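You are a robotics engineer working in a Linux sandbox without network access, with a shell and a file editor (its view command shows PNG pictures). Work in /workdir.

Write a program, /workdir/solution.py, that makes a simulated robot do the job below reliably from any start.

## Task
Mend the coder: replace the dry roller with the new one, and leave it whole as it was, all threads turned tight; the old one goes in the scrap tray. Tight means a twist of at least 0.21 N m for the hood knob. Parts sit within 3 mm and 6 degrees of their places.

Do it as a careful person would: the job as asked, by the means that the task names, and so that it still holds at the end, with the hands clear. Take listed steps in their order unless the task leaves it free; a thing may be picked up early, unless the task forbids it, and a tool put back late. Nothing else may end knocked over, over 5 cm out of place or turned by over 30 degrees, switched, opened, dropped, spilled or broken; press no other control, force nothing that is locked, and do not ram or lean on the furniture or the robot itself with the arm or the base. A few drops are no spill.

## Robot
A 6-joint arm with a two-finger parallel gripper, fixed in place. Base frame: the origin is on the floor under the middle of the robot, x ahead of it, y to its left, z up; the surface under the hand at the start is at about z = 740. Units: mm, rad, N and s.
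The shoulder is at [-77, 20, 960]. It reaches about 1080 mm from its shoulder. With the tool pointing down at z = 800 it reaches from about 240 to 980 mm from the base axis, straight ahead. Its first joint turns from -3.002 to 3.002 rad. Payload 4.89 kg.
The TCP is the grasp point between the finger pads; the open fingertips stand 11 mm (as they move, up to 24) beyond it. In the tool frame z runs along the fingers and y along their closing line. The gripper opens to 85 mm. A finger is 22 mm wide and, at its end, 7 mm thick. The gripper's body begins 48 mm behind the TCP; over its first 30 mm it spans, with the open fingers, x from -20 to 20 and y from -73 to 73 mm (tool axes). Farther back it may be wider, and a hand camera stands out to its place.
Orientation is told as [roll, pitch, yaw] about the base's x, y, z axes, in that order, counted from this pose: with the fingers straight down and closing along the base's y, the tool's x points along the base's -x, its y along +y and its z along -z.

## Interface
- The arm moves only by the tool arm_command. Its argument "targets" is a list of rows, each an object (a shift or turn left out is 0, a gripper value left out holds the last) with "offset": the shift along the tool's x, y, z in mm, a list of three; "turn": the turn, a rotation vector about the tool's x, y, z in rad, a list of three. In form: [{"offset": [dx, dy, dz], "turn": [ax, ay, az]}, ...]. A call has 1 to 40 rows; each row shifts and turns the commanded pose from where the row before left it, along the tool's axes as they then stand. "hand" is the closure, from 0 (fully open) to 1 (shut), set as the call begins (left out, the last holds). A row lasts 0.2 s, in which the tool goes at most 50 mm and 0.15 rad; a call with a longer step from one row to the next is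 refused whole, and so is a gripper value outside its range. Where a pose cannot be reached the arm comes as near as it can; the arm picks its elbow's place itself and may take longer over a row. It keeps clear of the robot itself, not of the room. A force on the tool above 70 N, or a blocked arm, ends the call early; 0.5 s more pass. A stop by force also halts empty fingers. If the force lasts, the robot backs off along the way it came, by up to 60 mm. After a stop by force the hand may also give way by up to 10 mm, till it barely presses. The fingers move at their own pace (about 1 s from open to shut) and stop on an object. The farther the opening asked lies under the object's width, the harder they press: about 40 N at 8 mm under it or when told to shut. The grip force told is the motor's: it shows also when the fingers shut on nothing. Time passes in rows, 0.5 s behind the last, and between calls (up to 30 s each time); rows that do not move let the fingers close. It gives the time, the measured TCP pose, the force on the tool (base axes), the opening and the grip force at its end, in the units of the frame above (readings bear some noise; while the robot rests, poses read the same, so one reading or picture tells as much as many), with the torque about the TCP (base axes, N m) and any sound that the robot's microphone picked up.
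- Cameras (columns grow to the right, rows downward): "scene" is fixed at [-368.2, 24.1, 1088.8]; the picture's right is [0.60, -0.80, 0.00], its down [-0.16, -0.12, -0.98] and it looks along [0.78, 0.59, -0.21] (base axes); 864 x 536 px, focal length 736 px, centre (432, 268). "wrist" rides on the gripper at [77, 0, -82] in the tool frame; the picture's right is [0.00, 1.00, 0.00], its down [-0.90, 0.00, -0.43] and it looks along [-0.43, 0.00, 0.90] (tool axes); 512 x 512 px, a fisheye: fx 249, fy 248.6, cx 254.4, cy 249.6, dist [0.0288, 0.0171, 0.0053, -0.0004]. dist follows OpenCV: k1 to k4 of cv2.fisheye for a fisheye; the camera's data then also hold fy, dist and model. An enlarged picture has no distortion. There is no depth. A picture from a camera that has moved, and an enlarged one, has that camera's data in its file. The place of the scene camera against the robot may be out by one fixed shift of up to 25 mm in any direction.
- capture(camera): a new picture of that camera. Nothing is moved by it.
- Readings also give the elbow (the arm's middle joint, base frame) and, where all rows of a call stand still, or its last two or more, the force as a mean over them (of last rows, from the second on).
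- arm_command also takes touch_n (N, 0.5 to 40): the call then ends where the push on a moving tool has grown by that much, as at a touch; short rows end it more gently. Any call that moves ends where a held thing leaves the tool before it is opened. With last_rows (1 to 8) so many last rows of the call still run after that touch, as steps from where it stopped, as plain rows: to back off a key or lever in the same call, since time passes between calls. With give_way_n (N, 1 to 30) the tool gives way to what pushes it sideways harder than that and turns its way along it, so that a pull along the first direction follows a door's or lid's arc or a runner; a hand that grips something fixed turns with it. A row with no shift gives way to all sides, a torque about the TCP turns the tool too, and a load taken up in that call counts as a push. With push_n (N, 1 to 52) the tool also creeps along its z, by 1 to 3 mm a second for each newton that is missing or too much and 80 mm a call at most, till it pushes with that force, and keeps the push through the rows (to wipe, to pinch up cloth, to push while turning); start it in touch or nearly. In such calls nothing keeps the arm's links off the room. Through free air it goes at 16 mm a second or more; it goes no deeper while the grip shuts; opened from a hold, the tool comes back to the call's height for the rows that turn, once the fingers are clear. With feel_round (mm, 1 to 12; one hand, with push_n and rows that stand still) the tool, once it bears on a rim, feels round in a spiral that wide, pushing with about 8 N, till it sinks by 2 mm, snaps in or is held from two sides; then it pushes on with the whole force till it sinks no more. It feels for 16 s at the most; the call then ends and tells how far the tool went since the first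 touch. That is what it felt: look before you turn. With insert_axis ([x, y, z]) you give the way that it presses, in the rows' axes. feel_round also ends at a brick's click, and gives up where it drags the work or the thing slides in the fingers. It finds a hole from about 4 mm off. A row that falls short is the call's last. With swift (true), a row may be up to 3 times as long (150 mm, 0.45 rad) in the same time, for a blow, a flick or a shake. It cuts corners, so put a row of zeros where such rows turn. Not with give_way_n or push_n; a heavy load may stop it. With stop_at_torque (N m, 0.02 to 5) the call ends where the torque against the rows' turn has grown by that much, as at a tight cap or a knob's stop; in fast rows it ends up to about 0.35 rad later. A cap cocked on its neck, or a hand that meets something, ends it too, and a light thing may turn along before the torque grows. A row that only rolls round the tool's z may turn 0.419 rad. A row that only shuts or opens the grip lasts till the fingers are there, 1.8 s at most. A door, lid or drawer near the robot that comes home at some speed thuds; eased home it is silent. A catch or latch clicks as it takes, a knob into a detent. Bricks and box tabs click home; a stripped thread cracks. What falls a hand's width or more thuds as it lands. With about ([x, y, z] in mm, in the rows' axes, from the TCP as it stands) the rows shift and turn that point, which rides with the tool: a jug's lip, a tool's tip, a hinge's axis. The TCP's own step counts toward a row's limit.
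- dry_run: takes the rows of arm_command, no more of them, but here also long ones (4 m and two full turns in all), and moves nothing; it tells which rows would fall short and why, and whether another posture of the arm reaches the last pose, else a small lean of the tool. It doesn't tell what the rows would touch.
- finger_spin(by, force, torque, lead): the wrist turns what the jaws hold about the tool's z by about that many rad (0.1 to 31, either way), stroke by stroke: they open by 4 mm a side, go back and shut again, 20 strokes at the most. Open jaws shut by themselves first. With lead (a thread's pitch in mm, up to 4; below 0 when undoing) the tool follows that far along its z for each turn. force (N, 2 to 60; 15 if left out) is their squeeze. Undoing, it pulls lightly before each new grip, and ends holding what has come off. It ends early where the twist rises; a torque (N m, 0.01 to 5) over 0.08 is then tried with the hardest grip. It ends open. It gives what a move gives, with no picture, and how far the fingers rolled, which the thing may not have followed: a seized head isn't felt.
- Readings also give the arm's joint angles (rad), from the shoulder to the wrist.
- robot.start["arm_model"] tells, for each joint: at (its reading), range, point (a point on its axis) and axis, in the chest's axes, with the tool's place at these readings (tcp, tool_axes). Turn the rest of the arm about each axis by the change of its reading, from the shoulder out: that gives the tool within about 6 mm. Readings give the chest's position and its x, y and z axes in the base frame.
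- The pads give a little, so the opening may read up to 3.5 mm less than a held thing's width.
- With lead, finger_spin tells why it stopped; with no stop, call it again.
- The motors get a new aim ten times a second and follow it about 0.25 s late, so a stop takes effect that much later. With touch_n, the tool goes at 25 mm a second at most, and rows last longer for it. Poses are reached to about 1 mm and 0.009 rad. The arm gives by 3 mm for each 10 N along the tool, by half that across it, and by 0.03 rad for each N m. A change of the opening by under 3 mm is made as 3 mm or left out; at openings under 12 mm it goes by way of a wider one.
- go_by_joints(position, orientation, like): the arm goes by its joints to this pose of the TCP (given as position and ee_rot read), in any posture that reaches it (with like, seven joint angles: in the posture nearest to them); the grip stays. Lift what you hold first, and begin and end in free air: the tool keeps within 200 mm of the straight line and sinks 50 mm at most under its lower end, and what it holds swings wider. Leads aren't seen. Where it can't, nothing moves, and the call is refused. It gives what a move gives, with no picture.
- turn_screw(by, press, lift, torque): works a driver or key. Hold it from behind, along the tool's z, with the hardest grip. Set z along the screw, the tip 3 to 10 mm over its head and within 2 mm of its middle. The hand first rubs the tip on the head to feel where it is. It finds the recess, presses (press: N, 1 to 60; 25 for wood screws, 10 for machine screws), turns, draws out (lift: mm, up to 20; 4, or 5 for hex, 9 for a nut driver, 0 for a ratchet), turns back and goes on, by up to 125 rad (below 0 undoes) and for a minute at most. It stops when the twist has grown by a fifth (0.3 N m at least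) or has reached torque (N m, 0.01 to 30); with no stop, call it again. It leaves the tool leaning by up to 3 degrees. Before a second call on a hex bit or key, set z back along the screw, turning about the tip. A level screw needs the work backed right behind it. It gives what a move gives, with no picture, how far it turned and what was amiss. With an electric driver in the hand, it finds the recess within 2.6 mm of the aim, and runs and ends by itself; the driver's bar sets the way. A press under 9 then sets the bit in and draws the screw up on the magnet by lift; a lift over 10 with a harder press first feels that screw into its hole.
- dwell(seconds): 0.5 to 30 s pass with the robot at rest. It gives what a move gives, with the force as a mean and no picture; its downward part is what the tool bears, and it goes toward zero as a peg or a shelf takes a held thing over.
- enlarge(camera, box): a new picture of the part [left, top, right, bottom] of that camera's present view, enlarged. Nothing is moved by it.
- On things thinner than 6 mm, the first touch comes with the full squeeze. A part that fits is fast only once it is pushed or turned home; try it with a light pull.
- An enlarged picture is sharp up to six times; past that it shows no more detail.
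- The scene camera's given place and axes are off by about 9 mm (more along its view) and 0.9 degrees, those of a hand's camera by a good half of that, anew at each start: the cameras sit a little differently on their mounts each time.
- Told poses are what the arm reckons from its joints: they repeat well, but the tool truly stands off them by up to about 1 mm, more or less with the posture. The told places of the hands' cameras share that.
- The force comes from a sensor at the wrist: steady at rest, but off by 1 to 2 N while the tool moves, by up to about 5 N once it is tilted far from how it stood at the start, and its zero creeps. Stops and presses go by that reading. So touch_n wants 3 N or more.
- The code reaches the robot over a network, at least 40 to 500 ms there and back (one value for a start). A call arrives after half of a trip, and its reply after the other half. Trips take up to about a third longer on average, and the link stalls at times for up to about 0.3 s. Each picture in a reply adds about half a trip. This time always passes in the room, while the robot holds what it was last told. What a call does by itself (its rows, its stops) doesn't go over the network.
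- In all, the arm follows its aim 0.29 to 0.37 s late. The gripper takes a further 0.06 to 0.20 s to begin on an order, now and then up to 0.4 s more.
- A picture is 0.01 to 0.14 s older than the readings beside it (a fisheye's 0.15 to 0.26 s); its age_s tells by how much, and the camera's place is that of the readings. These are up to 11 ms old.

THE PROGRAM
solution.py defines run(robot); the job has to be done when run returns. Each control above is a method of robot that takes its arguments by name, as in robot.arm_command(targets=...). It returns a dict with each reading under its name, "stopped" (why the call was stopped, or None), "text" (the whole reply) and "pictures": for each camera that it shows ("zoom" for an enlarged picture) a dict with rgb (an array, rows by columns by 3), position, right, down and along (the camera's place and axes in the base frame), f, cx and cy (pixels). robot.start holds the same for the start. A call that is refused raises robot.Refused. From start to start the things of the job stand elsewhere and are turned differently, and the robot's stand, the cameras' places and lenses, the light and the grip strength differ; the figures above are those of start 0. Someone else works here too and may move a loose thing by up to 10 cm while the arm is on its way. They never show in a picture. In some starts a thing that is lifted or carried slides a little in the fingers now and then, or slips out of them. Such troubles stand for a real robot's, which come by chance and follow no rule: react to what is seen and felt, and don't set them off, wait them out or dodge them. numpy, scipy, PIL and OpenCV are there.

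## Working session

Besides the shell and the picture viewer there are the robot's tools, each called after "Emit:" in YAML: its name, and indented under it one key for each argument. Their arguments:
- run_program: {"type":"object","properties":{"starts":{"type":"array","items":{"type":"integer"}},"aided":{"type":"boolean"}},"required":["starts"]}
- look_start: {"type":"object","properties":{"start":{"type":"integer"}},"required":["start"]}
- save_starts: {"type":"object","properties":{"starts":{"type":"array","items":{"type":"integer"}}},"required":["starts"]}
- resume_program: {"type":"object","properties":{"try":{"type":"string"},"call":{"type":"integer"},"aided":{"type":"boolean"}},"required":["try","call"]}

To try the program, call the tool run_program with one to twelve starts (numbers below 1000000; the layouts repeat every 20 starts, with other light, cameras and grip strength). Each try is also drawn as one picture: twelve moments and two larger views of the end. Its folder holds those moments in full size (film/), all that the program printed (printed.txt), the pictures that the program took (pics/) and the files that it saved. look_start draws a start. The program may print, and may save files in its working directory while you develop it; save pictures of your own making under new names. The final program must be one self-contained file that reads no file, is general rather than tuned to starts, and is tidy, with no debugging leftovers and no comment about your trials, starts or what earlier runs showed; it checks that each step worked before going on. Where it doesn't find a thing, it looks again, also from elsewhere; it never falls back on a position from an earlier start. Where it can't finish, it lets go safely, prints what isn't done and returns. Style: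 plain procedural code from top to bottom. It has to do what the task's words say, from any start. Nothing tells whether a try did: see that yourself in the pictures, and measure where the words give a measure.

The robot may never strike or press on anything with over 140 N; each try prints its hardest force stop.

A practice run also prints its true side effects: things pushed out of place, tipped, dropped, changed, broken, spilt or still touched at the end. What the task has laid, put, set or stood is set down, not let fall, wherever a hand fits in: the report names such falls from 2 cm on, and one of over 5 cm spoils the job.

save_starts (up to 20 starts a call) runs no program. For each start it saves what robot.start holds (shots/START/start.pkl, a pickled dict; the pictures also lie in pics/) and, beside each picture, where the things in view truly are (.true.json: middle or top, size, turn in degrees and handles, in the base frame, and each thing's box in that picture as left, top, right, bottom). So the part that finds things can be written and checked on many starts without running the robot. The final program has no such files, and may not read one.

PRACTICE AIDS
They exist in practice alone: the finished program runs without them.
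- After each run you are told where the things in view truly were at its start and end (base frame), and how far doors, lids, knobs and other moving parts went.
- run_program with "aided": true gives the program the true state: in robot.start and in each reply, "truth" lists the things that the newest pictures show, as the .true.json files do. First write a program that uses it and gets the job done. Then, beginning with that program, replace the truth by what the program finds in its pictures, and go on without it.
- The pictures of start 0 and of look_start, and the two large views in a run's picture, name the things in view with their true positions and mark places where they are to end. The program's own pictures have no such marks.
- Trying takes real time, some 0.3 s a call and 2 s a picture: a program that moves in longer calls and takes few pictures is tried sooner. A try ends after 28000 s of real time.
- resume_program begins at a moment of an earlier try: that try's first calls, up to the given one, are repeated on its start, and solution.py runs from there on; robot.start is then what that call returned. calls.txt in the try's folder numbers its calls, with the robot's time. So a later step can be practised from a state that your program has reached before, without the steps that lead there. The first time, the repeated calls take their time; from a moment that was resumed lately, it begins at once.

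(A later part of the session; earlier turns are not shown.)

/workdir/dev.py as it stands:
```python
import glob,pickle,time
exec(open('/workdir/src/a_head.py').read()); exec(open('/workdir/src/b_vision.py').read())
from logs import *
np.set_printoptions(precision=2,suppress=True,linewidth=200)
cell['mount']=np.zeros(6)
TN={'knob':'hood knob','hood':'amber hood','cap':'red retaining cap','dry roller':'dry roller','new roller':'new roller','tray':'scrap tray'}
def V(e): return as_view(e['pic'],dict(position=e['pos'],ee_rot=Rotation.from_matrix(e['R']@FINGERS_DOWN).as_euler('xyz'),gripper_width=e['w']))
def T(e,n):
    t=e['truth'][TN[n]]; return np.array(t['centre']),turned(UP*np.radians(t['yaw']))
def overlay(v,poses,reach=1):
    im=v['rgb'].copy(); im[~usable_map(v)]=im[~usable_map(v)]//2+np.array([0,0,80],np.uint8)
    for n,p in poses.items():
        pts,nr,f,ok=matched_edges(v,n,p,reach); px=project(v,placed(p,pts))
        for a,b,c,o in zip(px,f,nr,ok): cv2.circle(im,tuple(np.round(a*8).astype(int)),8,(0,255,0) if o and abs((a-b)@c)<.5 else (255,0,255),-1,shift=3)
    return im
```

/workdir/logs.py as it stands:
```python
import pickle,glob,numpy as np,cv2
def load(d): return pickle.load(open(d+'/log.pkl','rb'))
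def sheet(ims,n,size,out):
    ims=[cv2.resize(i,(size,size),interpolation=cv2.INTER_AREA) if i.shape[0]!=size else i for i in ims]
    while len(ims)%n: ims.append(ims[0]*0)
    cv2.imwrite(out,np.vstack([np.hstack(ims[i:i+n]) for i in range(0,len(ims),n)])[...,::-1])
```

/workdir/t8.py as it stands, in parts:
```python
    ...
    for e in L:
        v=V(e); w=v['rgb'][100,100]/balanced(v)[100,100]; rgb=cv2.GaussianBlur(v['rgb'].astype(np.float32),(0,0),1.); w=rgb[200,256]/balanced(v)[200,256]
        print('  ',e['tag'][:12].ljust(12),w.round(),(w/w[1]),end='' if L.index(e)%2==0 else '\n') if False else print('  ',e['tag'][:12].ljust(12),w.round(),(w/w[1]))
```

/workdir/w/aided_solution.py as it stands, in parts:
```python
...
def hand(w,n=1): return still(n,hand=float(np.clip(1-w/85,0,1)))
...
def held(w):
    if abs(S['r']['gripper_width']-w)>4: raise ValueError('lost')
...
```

```bash
cd /workdir && mkdir -p old && cp src/a_head.py src/b_vision.py old/ && cat > src/a_head.py <<'E'
"""Replace the dry ink roller of the carton coder.

Knob, hood and cap come off and wait on the bench, the dry roller goes into the
scrap tray, the new roller goes on, and the coder is closed and screwed tight.
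Every part is found by fitting its shape to pictures of the wrist camera: before
it is gripped, while it is held and after it has been put in place. A step that
goes wrong raises RuntimeError and is begun again with a fresh look.

Units are mm, rad and N. A pose is a pair (middle, rotation matrix). The hand is
aimed by its yaw and by its lean about the fingers' closing line. The coder's
frame has its origin on the bench under the hood's middle, x toward the knob and
y toward the leaflet behind it.
"""
import itertools

import cv2
import numpy as np
from scipy.spatial.transform import Rotation

UP = np.array([0.0, 0.0, 1.0])
FINGERS_DOWN = np.diag([-1.0, 1.0, -1.0])
STILL = {"offset": [0, 0, 0]}

TRAVEL_HEIGHT = 185     # of the TCP over the bench: a held part clears the coder
SURVEY_HEIGHT = 310     # the fingers clear the leaflet
GOOD_FIT = 0.65         # share of a part's outline that a picture has to bear out
THREAD_PITCH = 1.25
ATTEMPTS = 8

cell = {}


# ---------------------------------------------------------------- geometry

def turned(vector):
    return Rotation.from_rotvec(vector).as_matrix()


def unit(vector):
    return vector / np.maximum(np.linalg.norm(vector, axis=-1, keepdims=True), 1e-9)


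def wrapped(angle):
    return (angle + np.pi) % (2 * np.pi) - np.pi


def heading(vector):
    return np.arctan2(vector[1], vector[0])


def apart(a, b):
    """The distance between two points as seen from above."""
    return np.hypot(a[0] - b[0], a[1] - b[1])


def at_height(point, height):
    return np.array([point[0], point[1], cell["bench"] + height])


def placed(pose, points):
    return pose[0] + np.asarray(points, float) @ pose[1].T


def local(pose, points):
    return (np.asarray(points, float) - pose[0]) @ pose[1]


def tool_axes(roll, lean, yaw):
    return Rotation.from_euler("xyz", [roll, lean, yaw]).as_matrix() @ FINGERS_DOWN


def finger_reach(opening):
    """How far the fingertips stand beyond the TCP."""
    return np.sqrt(57 ** 2 - (opening / 2 - 6) ** 2) - 33


# ---------------------------------------------------------------- the parts

def ring(radius, z, count=40):
    a = np.linspace(0, 2 * np.pi, count, endpoint=False)
    return np.column_stack([radius * np.cos(a), radius * np.sin(a), np.full(count, z)])


def lathe(*profile):
    return np.vstack([ring(radius, z) for radius, z in profile])


def block(xs, ys, zs):
    return np.array(list(itertools.product(xs, ys, zs)), float)


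def knob_pieces():
    """The neck, and the five-lobed head as convex wedges."""
    edges = np.radians([-24, -16, -8, 0, 8, 16, 24, 32, 40, 48])
    pieces = [lathe((7.2, -12), (7.2, -2.3))]
    for lobe in np.arange(5) * 2 * np.pi / 5:
        for wedge in (edges[:7], edges[6:8], edges[7:9], edges[8:]):
            rim = [[(r - inset) * np.cos(a + lobe), (r - inset) * np.sin(a + lobe), z]
                   for a, r in zip(wedge, 15.5 + 1.6 * np.cos(5 * wedge))
                   for inset, z in ((1.2, -2.3), (0, -1.1), (0, 10.8), (1.2, 12))]
            pieces.append(np.array(rim + [[0, 0, -2.3], [0, 0, 12]]))
    return pieces


def attitudes(tilts, headings, spins=(0,)):
    """Rotation matrices for all these angles, given in degrees."""
    return list(Rotation.from_euler("ZYZ", list(itertools.product(headings, tilts, spins)), degrees=True).as_matrix())


# pieces: convex solids about the part's middle. marks: flat spots of another shade, as
# (outline, the way it faces). flat, fallen: the ways it can rest. grip: how far beyond the
# TCP its middle is held. seat: its middle's place in the coder's frame. entry: how far
# over the seat it is clear of spindle and stud.
ROLLER = dict(
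    pieces=[lathe((17.2, -15.5), (18, -14.7), (18, 14.7), (17.2, 15.5))],
    marks=[(ring(9.1, 16), UP), (ring(9.1, -16), -UP)],
    flat=attitudes([0], [0]), fallen=attitudes([90], range(0, 180, 30)),
    width=36, height=32, radius=18, grip=17, seat=(-6, 0, 58), entry=49)
PARTS = {
    "knob": dict(
        colour="black", pieces=knob_pieces(), marks=[],
        flat=attitudes([0, 180], [0, 24, 48]), fallen=attitudes([50, 90], range(0, 360, 30), [0, 36]),
        width=32, height=24, radius=17, grip=18, seat=(36, 0, 108), entry=20),
    "hood": dict(
        colour="amber", marks=[(ring(4.2, 30) + [36, 0, 0], UP)],
        pieces=[block((-56, 56), (-28, 28), (27, 30)), block((-56, 56), (-28, -25), (-30, 27)),
                block((-56, 56), (25, 28), (-30, 27)), block((53, 56), (-25, 25), (-30, 27))],
        flat=attitudes([0], range(0, 360, 20)), fallen=[],
        width=56, height=60, radius=63, grip=24, seat=(0, 0, 66), entry=80),
    "cap": dict(
        colour="red", pieces=[lathe((10.6, -7), (11, -6.6), (11, 5.8), (9.9, 7))], marks=[],
        flat=attitudes([0, 180], [0]), fallen=attitudes([90], range(0, 360, 30)),
        width=22, height=14, radius=11, grip=19, seat=(-6, 0, 82), entry=16),
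    "dry roller": dict(ROLLER, colour="grey"),
    "new roller": dict(ROLLER, colour="black"),
    "tray": dict(
        colour="yellow", marks=[], flat=attitudes([0], range(0, 180, 20)), fallen=[],
        pieces=[np.vstack([ring(8, 0, 12) + corner for corner in block((-57, 57), (-42, 42), (-15, 15))])],
        width=100, height=30, radius=80),
}


def underside(name, pose):
    return placed(pose, np.vstack(PARTS[name]["pieces"]))[:, 2].min()


def tilt(pose):
    return np.arccos(np.clip(pose[1][2, 2], -1, 1))


def seat_pose(name):
    return placed(cell["coder"], PARTS[name]["seat"]), cell["coder"][1]


def on_seat(name, pose):
    return apart(pose[0], seat_pose(name)[0]) < 4 and pose[0][2] < seat_pose(name)[0][2] + 12 and tilt(pose) < 0.2
E
cat > src/b_vision.py <<'E'


# ---------------------------------------------------------------- pictures

def as_view(picture, reading=None):
    """A picture with its camera; a wrist picture also notes how the hand stood."""
    view = dict(picture, axes=np.column_stack([picture["right"], picture["down"], picture["along"]]), maps={})
    if reading is not None:
        view["tool"] = (np.array(reading["position"], float), tool_axes(*reading["ee_rot"]))
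        view["opening"] = reading["gripper_width"]
    return view


def camera_pose(view, mount=None):
    if "tool" not in view:
        return view["position"], view["axes"]
    mount = cell["mount"] if mount is None else mount
    return view["position"] + view["axes"] @ mount[:3], view["axes"] @ turned(mount[3:])


def fisheye_radius(view, angle):
    return angle * np.polyval([*view["dist"][::-1], 1], angle ** 2)


def project(view, points, mount=None):
    q = local(camera_pose(view, mount), points)
    if view.get("model") == "fisheye":
        spread = np.maximum(np.hypot(q[..., 0], q[..., 1]), 1e-9)
        scale = fisheye_radius(view, np.arctan2(spread, q[..., 2])) / spread
    else:
        scale = 1 / np.maximum(q[..., 2], 5)
    focal, centre = [view["f"], view.get("fy", view["f"])], [view["cx"] - 0.5, view["cy"] - 0.5]
    return q[..., :2] * scale[..., None] * focal + centre


def rays(view, pixels):
    q = (np.asarray(pixels, float) - [view["cx"] - 0.5, view["cy"] - 0.5]) / [view["f"], view.get("fy", view["f"])]
    depth = np.ones(q.shape[:-1])
    if view.get("model") == "fisheye":
        radius = np.maximum(np.linalg.norm(q, axis=-1), 1e-9)
        angles = np.linspace(0, 1.5, 300)
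        depth = radius / np.tan(np.interp(radius, fisheye_radius(view, angles), angles))
    return unit(np.concatenate([q, depth[..., None]], axis=-1)) @ camera_pose(view)[1].T


def on_level(view, pixels, z):
    eye, way = camera_pose(view)[0], rays(view, pixels)
    return eye + way * ((z - eye[2]) / np.minimum(way[..., 2], -0.02))[..., None]


def sampled(image, pixels):
    pixels = pixels.astype(np.float32)
    return cv2.remap(image, pixels[..., 0], pixels[..., 1], cv2.INTER_LINEAR, borderMode=cv2.BORDER_REPLICATE)


def disc(radius):
    return cv2.getStructuringElement(cv2.MORPH_ELLIPSE, (2 * int(radius) + 1,) * 2)


def usable(view, pixels):
    """Which pixels lie in the picture and show something other than the hand."""
    height, width = view["rgb"].shape[:2]
    good = (pixels > 3).all(axis=-1) & (pixels < [width - 4, height - 4]).all(axis=-1)
    if "tool" not in view:
        return good
    way = rays(view, pixels)
    if view.get("model") == "fisheye":
        good &= way @ view["axes"][:, 2] > 0.47
    eye, way = local(view["tool"], camera_pose(view)[0]), way @ view["tool"][1]
    half, tip = view["opening"] / 2, finger_reach(view["opening"])
    for x in (20, 12, 0, -12):
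        hit = eye + way * ((x - eye[0]) / np.minimum(way[..., 0], -1e-3))[..., None]
        side, back = np.abs(hit[..., 1]), tip - hit[..., 2]
        inner = np.interp(back, [0, 36, tip + 44, tip + 46], [half - 1, half - 1, 10, 0])
        outer = half + 10 + np.maximum(back - 15, 0)
        good &= ~((back > (36 if x == 20 else -2)) & (side >= inner) & (side < outer))
    return good


def usable_map(view):
    if "usable" not in view["maps"]:
        height, width = view["rgb"].shape[:2]
        coarse = usable(view, np.stack(np.meshgrid(np.arange(1.5, width, 4), np.arange(1.5, height, 4)), axis=-1))
        view["maps"]["usable"] = np.kron(coarse, np.ones((4, 4), bool))[:height, :width]
    return view["maps"]["usable"]


def bench_colour(view):
    some = view["rgb"][::4, ::4][usable_map(view)[::4, ::4]].astype(np.float32)
    pale = some[some.min(axis=1) >= np.minimum(0.7 * some.max(axis=1), np.percentile(some.min(axis=1), 95))]
    return np.maximum(np.median(pale[pale[:, 1] >= 0.75 * np.percentile(pale[:, 1], 90)], axis=0), 1)


def balanced(view):
    """The red, green and blue of the picture, each scaled so that the bench is about 1."""
    if "balanced" not in view["maps"]:
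        white = cell["white"] if "tool" in view else bench_colour(view)
        view["maps"]["balanced"] = np.moveaxis(cv2.GaussianBlur(view["rgb"] / white, (0, 0), 1.0), -1, 0)
    return view["maps"]["balanced"]


def shade(view, colour):
    """A picture that steps up at the edge of a thing of that colour."""
    if colour not in view["maps"]:
        red, green, blue = balanced(view)
        view["maps"][colour] = {
            "black": lambda: -(red + green + blue) / 3,
            "grey": lambda: -2.5 * np.minimum(np.abs((red - blue) / (red + 0.05) - 0.14), 0.2),
            "red": lambda: red - green,
            "amber": lambda: 1.6 * red - 1.4 * green - 0.2 * blue,
            "yellow": lambda: (red + green) / 2 - blue}[colour]()
    return view["maps"][colour]


def coloured(view, colour):
    """The pixels that have that colour."""
    if ("is", colour) not in view["maps"]:
        red, green, blue = balanced(view)
        warm, yellow = (red - green) / (red + 0.05), (green - blue) / (red + 0.05)
        view["maps"]["is", colour] = usable_map(view) & {
            "black": (red < 0.45) & (np.abs(red - blue) < 0.12),
            "grey": (green > 0.3) & (warm + yellow > 0.06) & (warm + yellow < 0.3),
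            "red": (warm > 0.4) & (yellow < 0.13),
            "amber": (warm > 0.27) & (yellow > 0.1),
            "yellow": (warm < 0.27) & (yellow > 0.4)}[colour]
    return view["maps"]["is", colour]


def bare_bench(view):
    """The pixels of the largest light patch that is crossed by no edge."""
    light = np.log([cv2.GaussianBlur(channel, (0, 0), 1.0) + 0.05 for channel in balanced(view)])
    slope = np.hypot(*np.gradient(light, axis=(1, 2))).max(axis=0)
    plain = (slope < 0.014) & usable_map(view) & (balanced(view).min(axis=0) > 0.45)
    plain = cv2.morphologyEx(plain.astype(np.uint8), cv2.MORPH_OPEN, disc(2))
    _, labels, stats, _ = cv2.connectedComponentsWithStats(plain, connectivity=4)
    return labels == 1 + np.argmax(np.append(stats[1:, cv2.CC_STAT_AREA], 0))


def from_above(view, mask, z):
    """A grid of points 2 mm apart on that level, and the mask as it falls on them."""
    steps = np.arange(-500.0, 501, 2)
    x, y = np.meshgrid(view["position"][0] + steps, view["position"][1] + steps, indexing="ij")
    grid = np.stack([x, y, np.full_like(x, z)], axis=-1)
    return grid, sampled(mask.astype(np.uint8), project(view, grid))


def patches(view, name, z):
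    """Points on that level where the picture has a patch of about the part's colour and size."""
    part = PARTS[name]
    grid, mask = from_above(view, coloured(view, part["colour"]), z)
    mask = cv2.morphologyEx(mask, cv2.MORPH_CLOSE, disc(part["width"] / 12))
    for outline in cv2.findContours(mask, cv2.RETR_LIST, cv2.CHAIN_APPROX_SIMPLE)[0]:
        if cv2.contourArea(outline) < part["radius"] ** 2 / 2:
            cv2.fillPoly(mask, [outline], 1)
    depth, found = 2 * cv2.distanceTransform(mask, cv2.DIST_L2, 5), []
    for least in np.array([0.25, 0.4]) * min(part["width"], part["height"] + 12):
        count, labels = cv2.connectedComponents((depth > least).astype(np.uint8))
        for core in (grid[labels == label] for label in range(1, count)):
            middle = core.mean(axis=0)
            if np.ptp(core, axis=0).max() < 3.2 * part["radius"] and all(apart(middle, other) > 5 for other in found):
                found.append(middle)
    return found


# ---------------------------------------------------------------- fitting shapes to pictures

def drawn(view, name, pose):
    """The pixels that the part would colour, and the outlines of its pieces and marks."""
    part = PARTS[name]
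    eye = local(pose, camera_pose(view)[0])
    shapes = part["pieces"] + [mark for mark, facing in part["marks"] if unit(eye - mark.mean(axis=0)) @ facing > 0.25]
    pixels = np.clip(project(view, placed(pose, np.vstack(shapes))), -4000, 4000)
    image, outlines = np.zeros(view["rgb"].shape[:2], np.uint8), []
    for index, corners in enumerate(np.split(pixels, np.cumsum([len(shape) for shape in shapes])[:-1])):
        order = cv2.convexHull(corners.astype(np.float32), returnPoints=False)[:, 0]
        is_mark = index >= len(part["pieces"])
        outlines.append((shapes[index][order], corners[order], is_mark))
        cv2.fillConvexPoly(image, np.round(corners[order] * 8).astype(np.int32), 0 if is_mark else 255, shift=3)
    return image, outlines


def edge_points(view, name, pose):
    """Points of the part that should lie on an edge, with the picture's direction out of its colour."""
    image, outlines = drawn(view, name, pose)
    points, normals, on_mark = [], [], []
    for corners, pixels, is_mark in outlines:
        steps = np.roll(pixels, -1, axis=0) - pixels
        ends = np.concatenate([[0], np.cumsum(np.linalg.norm(steps, axis=1))])
        along = np.arange(2, ends[-1], max(5, ends[-1] / 200))
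        side = np.searchsorted(ends, along, side="right") - 1
        share = ((along - ends[side]) / (ends[side + 1] - ends[side]))[:, None]
        points.append(corners[side] * (1 - share) + np.roll(corners, -1, axis=0)[side] * share)
        normals.append(unit(steps[side]) @ [[0, -1], [1, 0]] * (-1 if is_mark else 1))
        on_mark.append(np.full(len(side), is_mark))
    points, normals, on_mark = np.vstack(points), np.vstack(normals), np.concatenate(on_mark)
    if len(points) == 0:
        return points, normals
    pixels = project(view, placed(pose, points))
    outside = on_mark | (sampled(image, (pixels + 2.2 * normals)[None])[0] == 0)
    keep = outside & usable(view, pixels) & usable(view, pixels + 4 * normals)
    return points[keep], normals[keep]


def matched_edges(view, name, pose, reach):
    """The part's edge points, their normals in mm per pixel, and where and whether the picture has that edge."""
    points, normals = edge_points(view, name, pose)
    if len(points) == 0:
        return points, normals, normals, np.zeros(0, bool)
    pixels = project(view, placed(pose, points))
    per_mm = view["f"] / np.linalg.norm(pose[0] - view["position"])
    span = int(np.clip(reach * per_mm, 2, 60)) + 2
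    offsets = np.arange(-span, span + 1)
    profile = sampled(shade(view, PARTS[name]["colour"]), pixels[:, None] + offsets[:, None] * normals[:, None])
    drop = profile[:, :-2] - profile[:, 2:]
    peak = (drop[:, 1:-1] >= drop[:, :-2]) & (drop[:, 1:-1] > drop[:, 2:])
    merit = drop[:, 1:-1] * peak * np.exp(-(offsets[2:-2] / span) ** 2)
    best, rows = merit.argmax(axis=1) + 1, np.arange(len(points))
    before, at, after = drop[rows, best - 1], drop[rows, best], drop[rows, best + 1]
    nudge = np.clip(0.5 * (after - before) / np.maximum(2 * at - before - after, 1e-6), -0.5, 0.5)
    return points, normals / per_mm, pixels + (offsets[best + 1] + nudge)[:, None] * normals, merit.max(axis=1) > 0.025


def fit(views, poses, play, reaches, axes=np.eye(3), mount_play=(1e-4,) * 6):
    """Move the named parts, and if allowed the camera on its mount, till the edges match.

    play is how far a part is expected to be off, along and about the given axes; reaches is
    how far edges are looked for, round by round. Gives the poses and the mount.
    """
    names = list(poses)
    spread = np.concatenate([play] * len(names) + [mount_play])
    x = np.zeros(len(spread))

    def pose_at(x, name):
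        step = x[6 * names.index(name):][:6]
        return poses[name][0] + axes @ step[:3], turned(axes @ step[3:]) @ poses[name][1]

    def misses(x, edges):
        return np.concatenate([
            np.sum((project(view, placed(pose_at(x, name), points), cell["mount"] + x[-6:]) - found) * normals, axis=1)
            for view, name, (points, normals, found, _) in edges])

    for reach in reaches:
        edges = []
        for view, name in itertools.product(views, names):
            remounted = dict(view, position=view["position"] + view["axes"] @ x[-6:-3], axes=view["axes"] @ turned(x[-3:]))
            edges.append((view, name, matched_edges(remounted, name, pose_at(x, name), reach)))
        trust = np.concatenate([seen * 40 / max(len(seen), 40) for _, _, (*_, seen) in edges])
        miss = misses(x, edges)
        slopes = np.column_stack([(misses(x + step, edges) - miss) * 1e3 if step.max() > 1e-6 else 0 * miss
                                  for step in np.diag(spread) * 1e-3])
        change = np.zeros(len(x))
        for scale in np.array([1, 0.6, 0.35, 0.25, 0.25]) * reach:
            weight = trust / (1 + ((miss + slopes @ change) / scale) ** 2) ** 2 / max(0.3, scale) ** 2
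            change = -np.linalg.solve(slopes.T @ (slopes * weight[:, None]) + np.eye(len(x)),
                                      slopes.T @ (weight * miss) + x / spread)
        x = x + change * spread
    return {name: pose_at(x, name) for name in names}, cell["mount"] + x[-6:]


def borne_out(view, name, pose):
    """The share of the part's edge points that the picture bears out, and their excess over the others."""
    points, normals, found, seen = matched_edges(view, name, pose, 1.5)
    inside = (drawn(view, name, pose)[0] > 0) & usable_map(view)
    if len(points) < 12 or np.sum(coloured(view, PARTS[name]["colour"]) & inside) < 0.4 * inside.sum():
        return 0.0, -np.inf
    miss = np.abs(np.sum((project(view, placed(pose, points)) - found) * normals, axis=1))
    hits = seen & (miss < np.maximum(0.5 + PARTS[name]["radius"] / 150, np.linalg.norm(normals, axis=1)))
    return hits.mean(), hits.sum() - 2 * (~hits).sum()


def best_fit(view, name, guesses, play, reach, axes=np.eye(3)):
    """The pose that fits the picture best, starting from each of the guesses, or None."""
    reaches = [r for r in (12, 8, 5, 3, 2, 1, 0.6) if r <= reach]
    poses = [fit([view], {name: guess}, play, reaches, axes)[0][name] for guess in guesses]
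    rated = [(*borne_out(view, name, pose), pose) for pose in poses]
    good = [(excess, pose) for share, excess, pose in rated if share > GOOD_FIT]
    return max(good, key=lambda pair: pair[0])[1] if good else None
E
sed -i "s/^cell\['mount'\]=np.zeros(6)/cell['mount']=np.zeros(6); cell['bench']=740./" dev.py
cat >> dev.py <<'E'
def setup(d,L,M=None):
    cell['mount']=np.zeros(6) if M is None else M[d]; cell['white']=bench_colour(V(L[0])); c=T(L[0],'hood'); cell['coder']=(c[0]*[1,1,0]+UP*740,c[1])
def TT(L,i,n):
    while TN[n] not in L[i]['truth']: i-=1
    p=T(L[i],n)
    return (p[0],p[1]@turned(UP*np.radians(-18))) if n=='knob' else p
def rv(A,B): return np.degrees(Rotation.from_matrix(B@A.T).as_rotvec())
E
cat > t1.py <<'E'
exec(open('dev.py').read())
ims=[];M={}
for d in sorted(glob.glob('runs/01[34]_*')):
    L=load(d); E=[e for e in L if e['tag']=='_cal']; vs=[V(e) for e in E]
    setup(d,L); t=time.time()
    P0={n:TT(L,0,n) for n in('hood','knob')}
    P,m=fit(vs,P0,(5,5,.01,1e-4,1e-4,.1),(12,8,5,3,2,1,.6),mount_play=(6,6,6,.012,.012,.012)); cell['mount']=m; M[d]=m
    print(d[5:],m[:3],m[3:]*1000,*[(n,local(P0['hood'],P[n][0])-local(P0['hood'],P0[n][0]),round(rv(P0[n][1],P[n][1])[2],2).item(),np.array([borne_out(v,n,P[n])[0] for v in vs])) for n in P],round(time.time()-t,1))
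    if len(ims)<6: ims+=[overlay(v,P) for v in vs]
sheet(ims,3,512,'w/a.png'); pickle.dump(M,open('w/mounts.pkl','wb'))
E
python t1.py | sed 's/array//g'
```

```text
013_start0 [-2.65  2.01  1.89] [-0.52 -9.33 -4.69] ('hood', ([0.41, 0.3 , 0.  ]), -0.48, ([0.93, 0.84, 0.89])) ('knob', ([ 0.56, -0.03, -0.  ]), -0.36, ([1.  , 0.81, 0.73])) 0.3
013_start1 [ 0.83 -2.97 -1.83] [-10.62  -8.56  -3.84] ('hood', ([ 0.49, -1.14,  0.  ]), -0.09, ([0.94, 0.77, 0.89])) ('knob', ([ 0.68, -0.48, -0.  ]), -0.18, ([1.  , 0.78, 0.75])) 0.3
013_start2 [-4.04  0.72 -0.66] [ 2.3  -2.49 -0.3 ] ('hood', ([ 0.73, -0.05, -0.  ]), 0.34, ([0.93, 0.84, 0.88])) ('knob', ([1.05, 0.22, 0.  ]), 0.09, ([1.  , 0.76, 0.73])) 0.3
013_start4 [ 1.17 -3.19  2.37] [ 0.78 -3.67 -2.14] ('hood', ([ 0.36,  0.14, -0.  ]), -0.23, ([0.94, 0.74, 0.88])) ('knob', ([ 0.53, -0.12,  0.  ]), -0.09, ([1.  , 0.76, 0.73])) 0.3
013_start6 [-3.84 -5.33 -1.5 ] [ 5.49 -4.98 -1.54] ('hood', ([-0.13,  0.44,  0.  ]), 0.27, ([0.94, 0.78, 0.89])) ('knob', ([ 0.71,  0.53, -0.  ]), 0.09, ([1.  , 0.69, 0.73])) 0.3
013_start8 [-3.84  3.61  1.77] [-3.27 -1.69 -0.46] ('hood', ([0.75, 0.63, 0.  ]), -0.4, ([0.93, 0.59, 0.89])) ('knob', ([ 0.87,  0.33, -0.  ]), -0.44, ([1.  , 0.75, 0.73])) 0.3
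014_start10 [-0.69 -1.58 -9.75] [-3.56 -8.36 -3.71] ('hood', ([ 0.52,  0.25, -0.  ]), 0.02, ([0.94, 0.78, 0.9 ])) ('knob', ([ 0.71,  0.27, -0.  ]), 0.02, ([1.  , 0.76, 0.73])) 0.3
014_start11 [ 2.7  -1.21 -6.33] [-0.54  2.44  0.92] ('hood', ([ 0.17,  0.47, -0.  ]), -0.07, ([0.94, 0.78, 0.9 ])) ('knob', ([0.34, 0.98, 0.  ]), -0.1, ([1.  , 0.82, 0.73])) 0.3
014_start12 [-2.41 -5.4   3.45] [-12.15   2.38   1.27] ('hood', ([ 0.94,  0.14, -0.  ]), -0.41, ([0.93, 0.83, 0.88])) ('knob', ([ 1.23, -0.21,  0.  ]), -0.47, ([1.  , 0.78, 0.71])) 0.3
014_start13 [2.37 1.02 3.4 ] [ 1.72  2.15 -0.29] ('hood', ([-0.83, -0.95,  0.  ]), -0.1, ([0.93, 0.83, 0.89])) ('knob', ([ 0.04, -1.03, -0.  ]), 0.07, ([0.94, 0.75, 0.74])) 0.3
014_start14 [ 2.42  2.62 -2.79] [-8.02 -3.84 -2.12] ('hood', ([-0.3 ,  0.05,  0.  ]), 0.07, ([0.94, 0.83, 0.89])) ('knob', ([-0.14, -0.02, -0.  ]), 0.04, ([1.  , 0.76, 0.75])) 0.2
014_start15 [ 0.63 -1.71  2.95] [  3.82 -14.88  -6.92] ('hood', ([-0.4, -0.3,  0. ]), -0.03, ([0.94, 0.76, 0.88])) ('knob', ([-0.16, -0.32, -0.  ]), -0.16, ([1.  , 0.79, 0.76])) 0.3
014_start16 [-4.22 -0.49  9.  ] [-4.65 -1.93 -0.46] ('hood', ([ 0.11,  0.25, -0.  ]), -0.12, ([0.91, 0.55, 0.88])) ('knob', ([0.41, 0.08, 0.  ]), 0.39, ([0.99, 0.77, 0.73])) 0.3
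014_start17 [ -5.37   1.93 -16.98] [-5.68 -2.42 -0.06] ('hood', ([ 0.9 ,  0.26, -0.  ]), -0.23, ([0.95, 0.87, 0.9 ])) ('knob', ([1.14, 0.05, 0.  ]), -0.07, ([1.  , 0.84, 0.7 ])) 0.3
014_start18 [-5.69  1.29 -2.9 ] [-5.61  3.12  2.06] ('hood', ([0.64, 0.19, 0.  ]), -0.48, ([0.94, 0.84, 0.89])) ('knob', ([ 0.8 , -0.15, -0.  ]), -0.46, ([0.99, 0.79, 0.75])) 0.3
014_start5 [-4.12 -0.93 -4.45] [-3.71  2.45  1.64] ('hood', ([-0.25, -0.  ,  0.  ]), -0.21, ([0.94, 0.79, 0.89])) ('knob', ([-0.06, -0.23, -0.  ]), -0.29, ([1.  , 0.78, 0.75])) 0.2
014_start7 [-3.16 -0.96  7.76] [ 2.4  -0.11  0.68] ('hood', ([ 1.02, -0.23, -0.  ]), 0.09, ([0.93, 0.57, 0.88])) ('knob', ([1.22, 0.4 , 0.  ]), 0.21, ([1.  , 0.78, 0.69])) 0.2
014_start9 [ 3.05 -3.71  9.5 ] [ 7.11 -2.77 -1.15] ('hood', ([0.59, 0.33, 0.  ]), 0.52, ([0.93, 0.82, 0.88])) ('knob', ([ 0.68,  0.52, -0.  ]), 0.67, ([1.  , 0.68, 0.76])) 0.2
```

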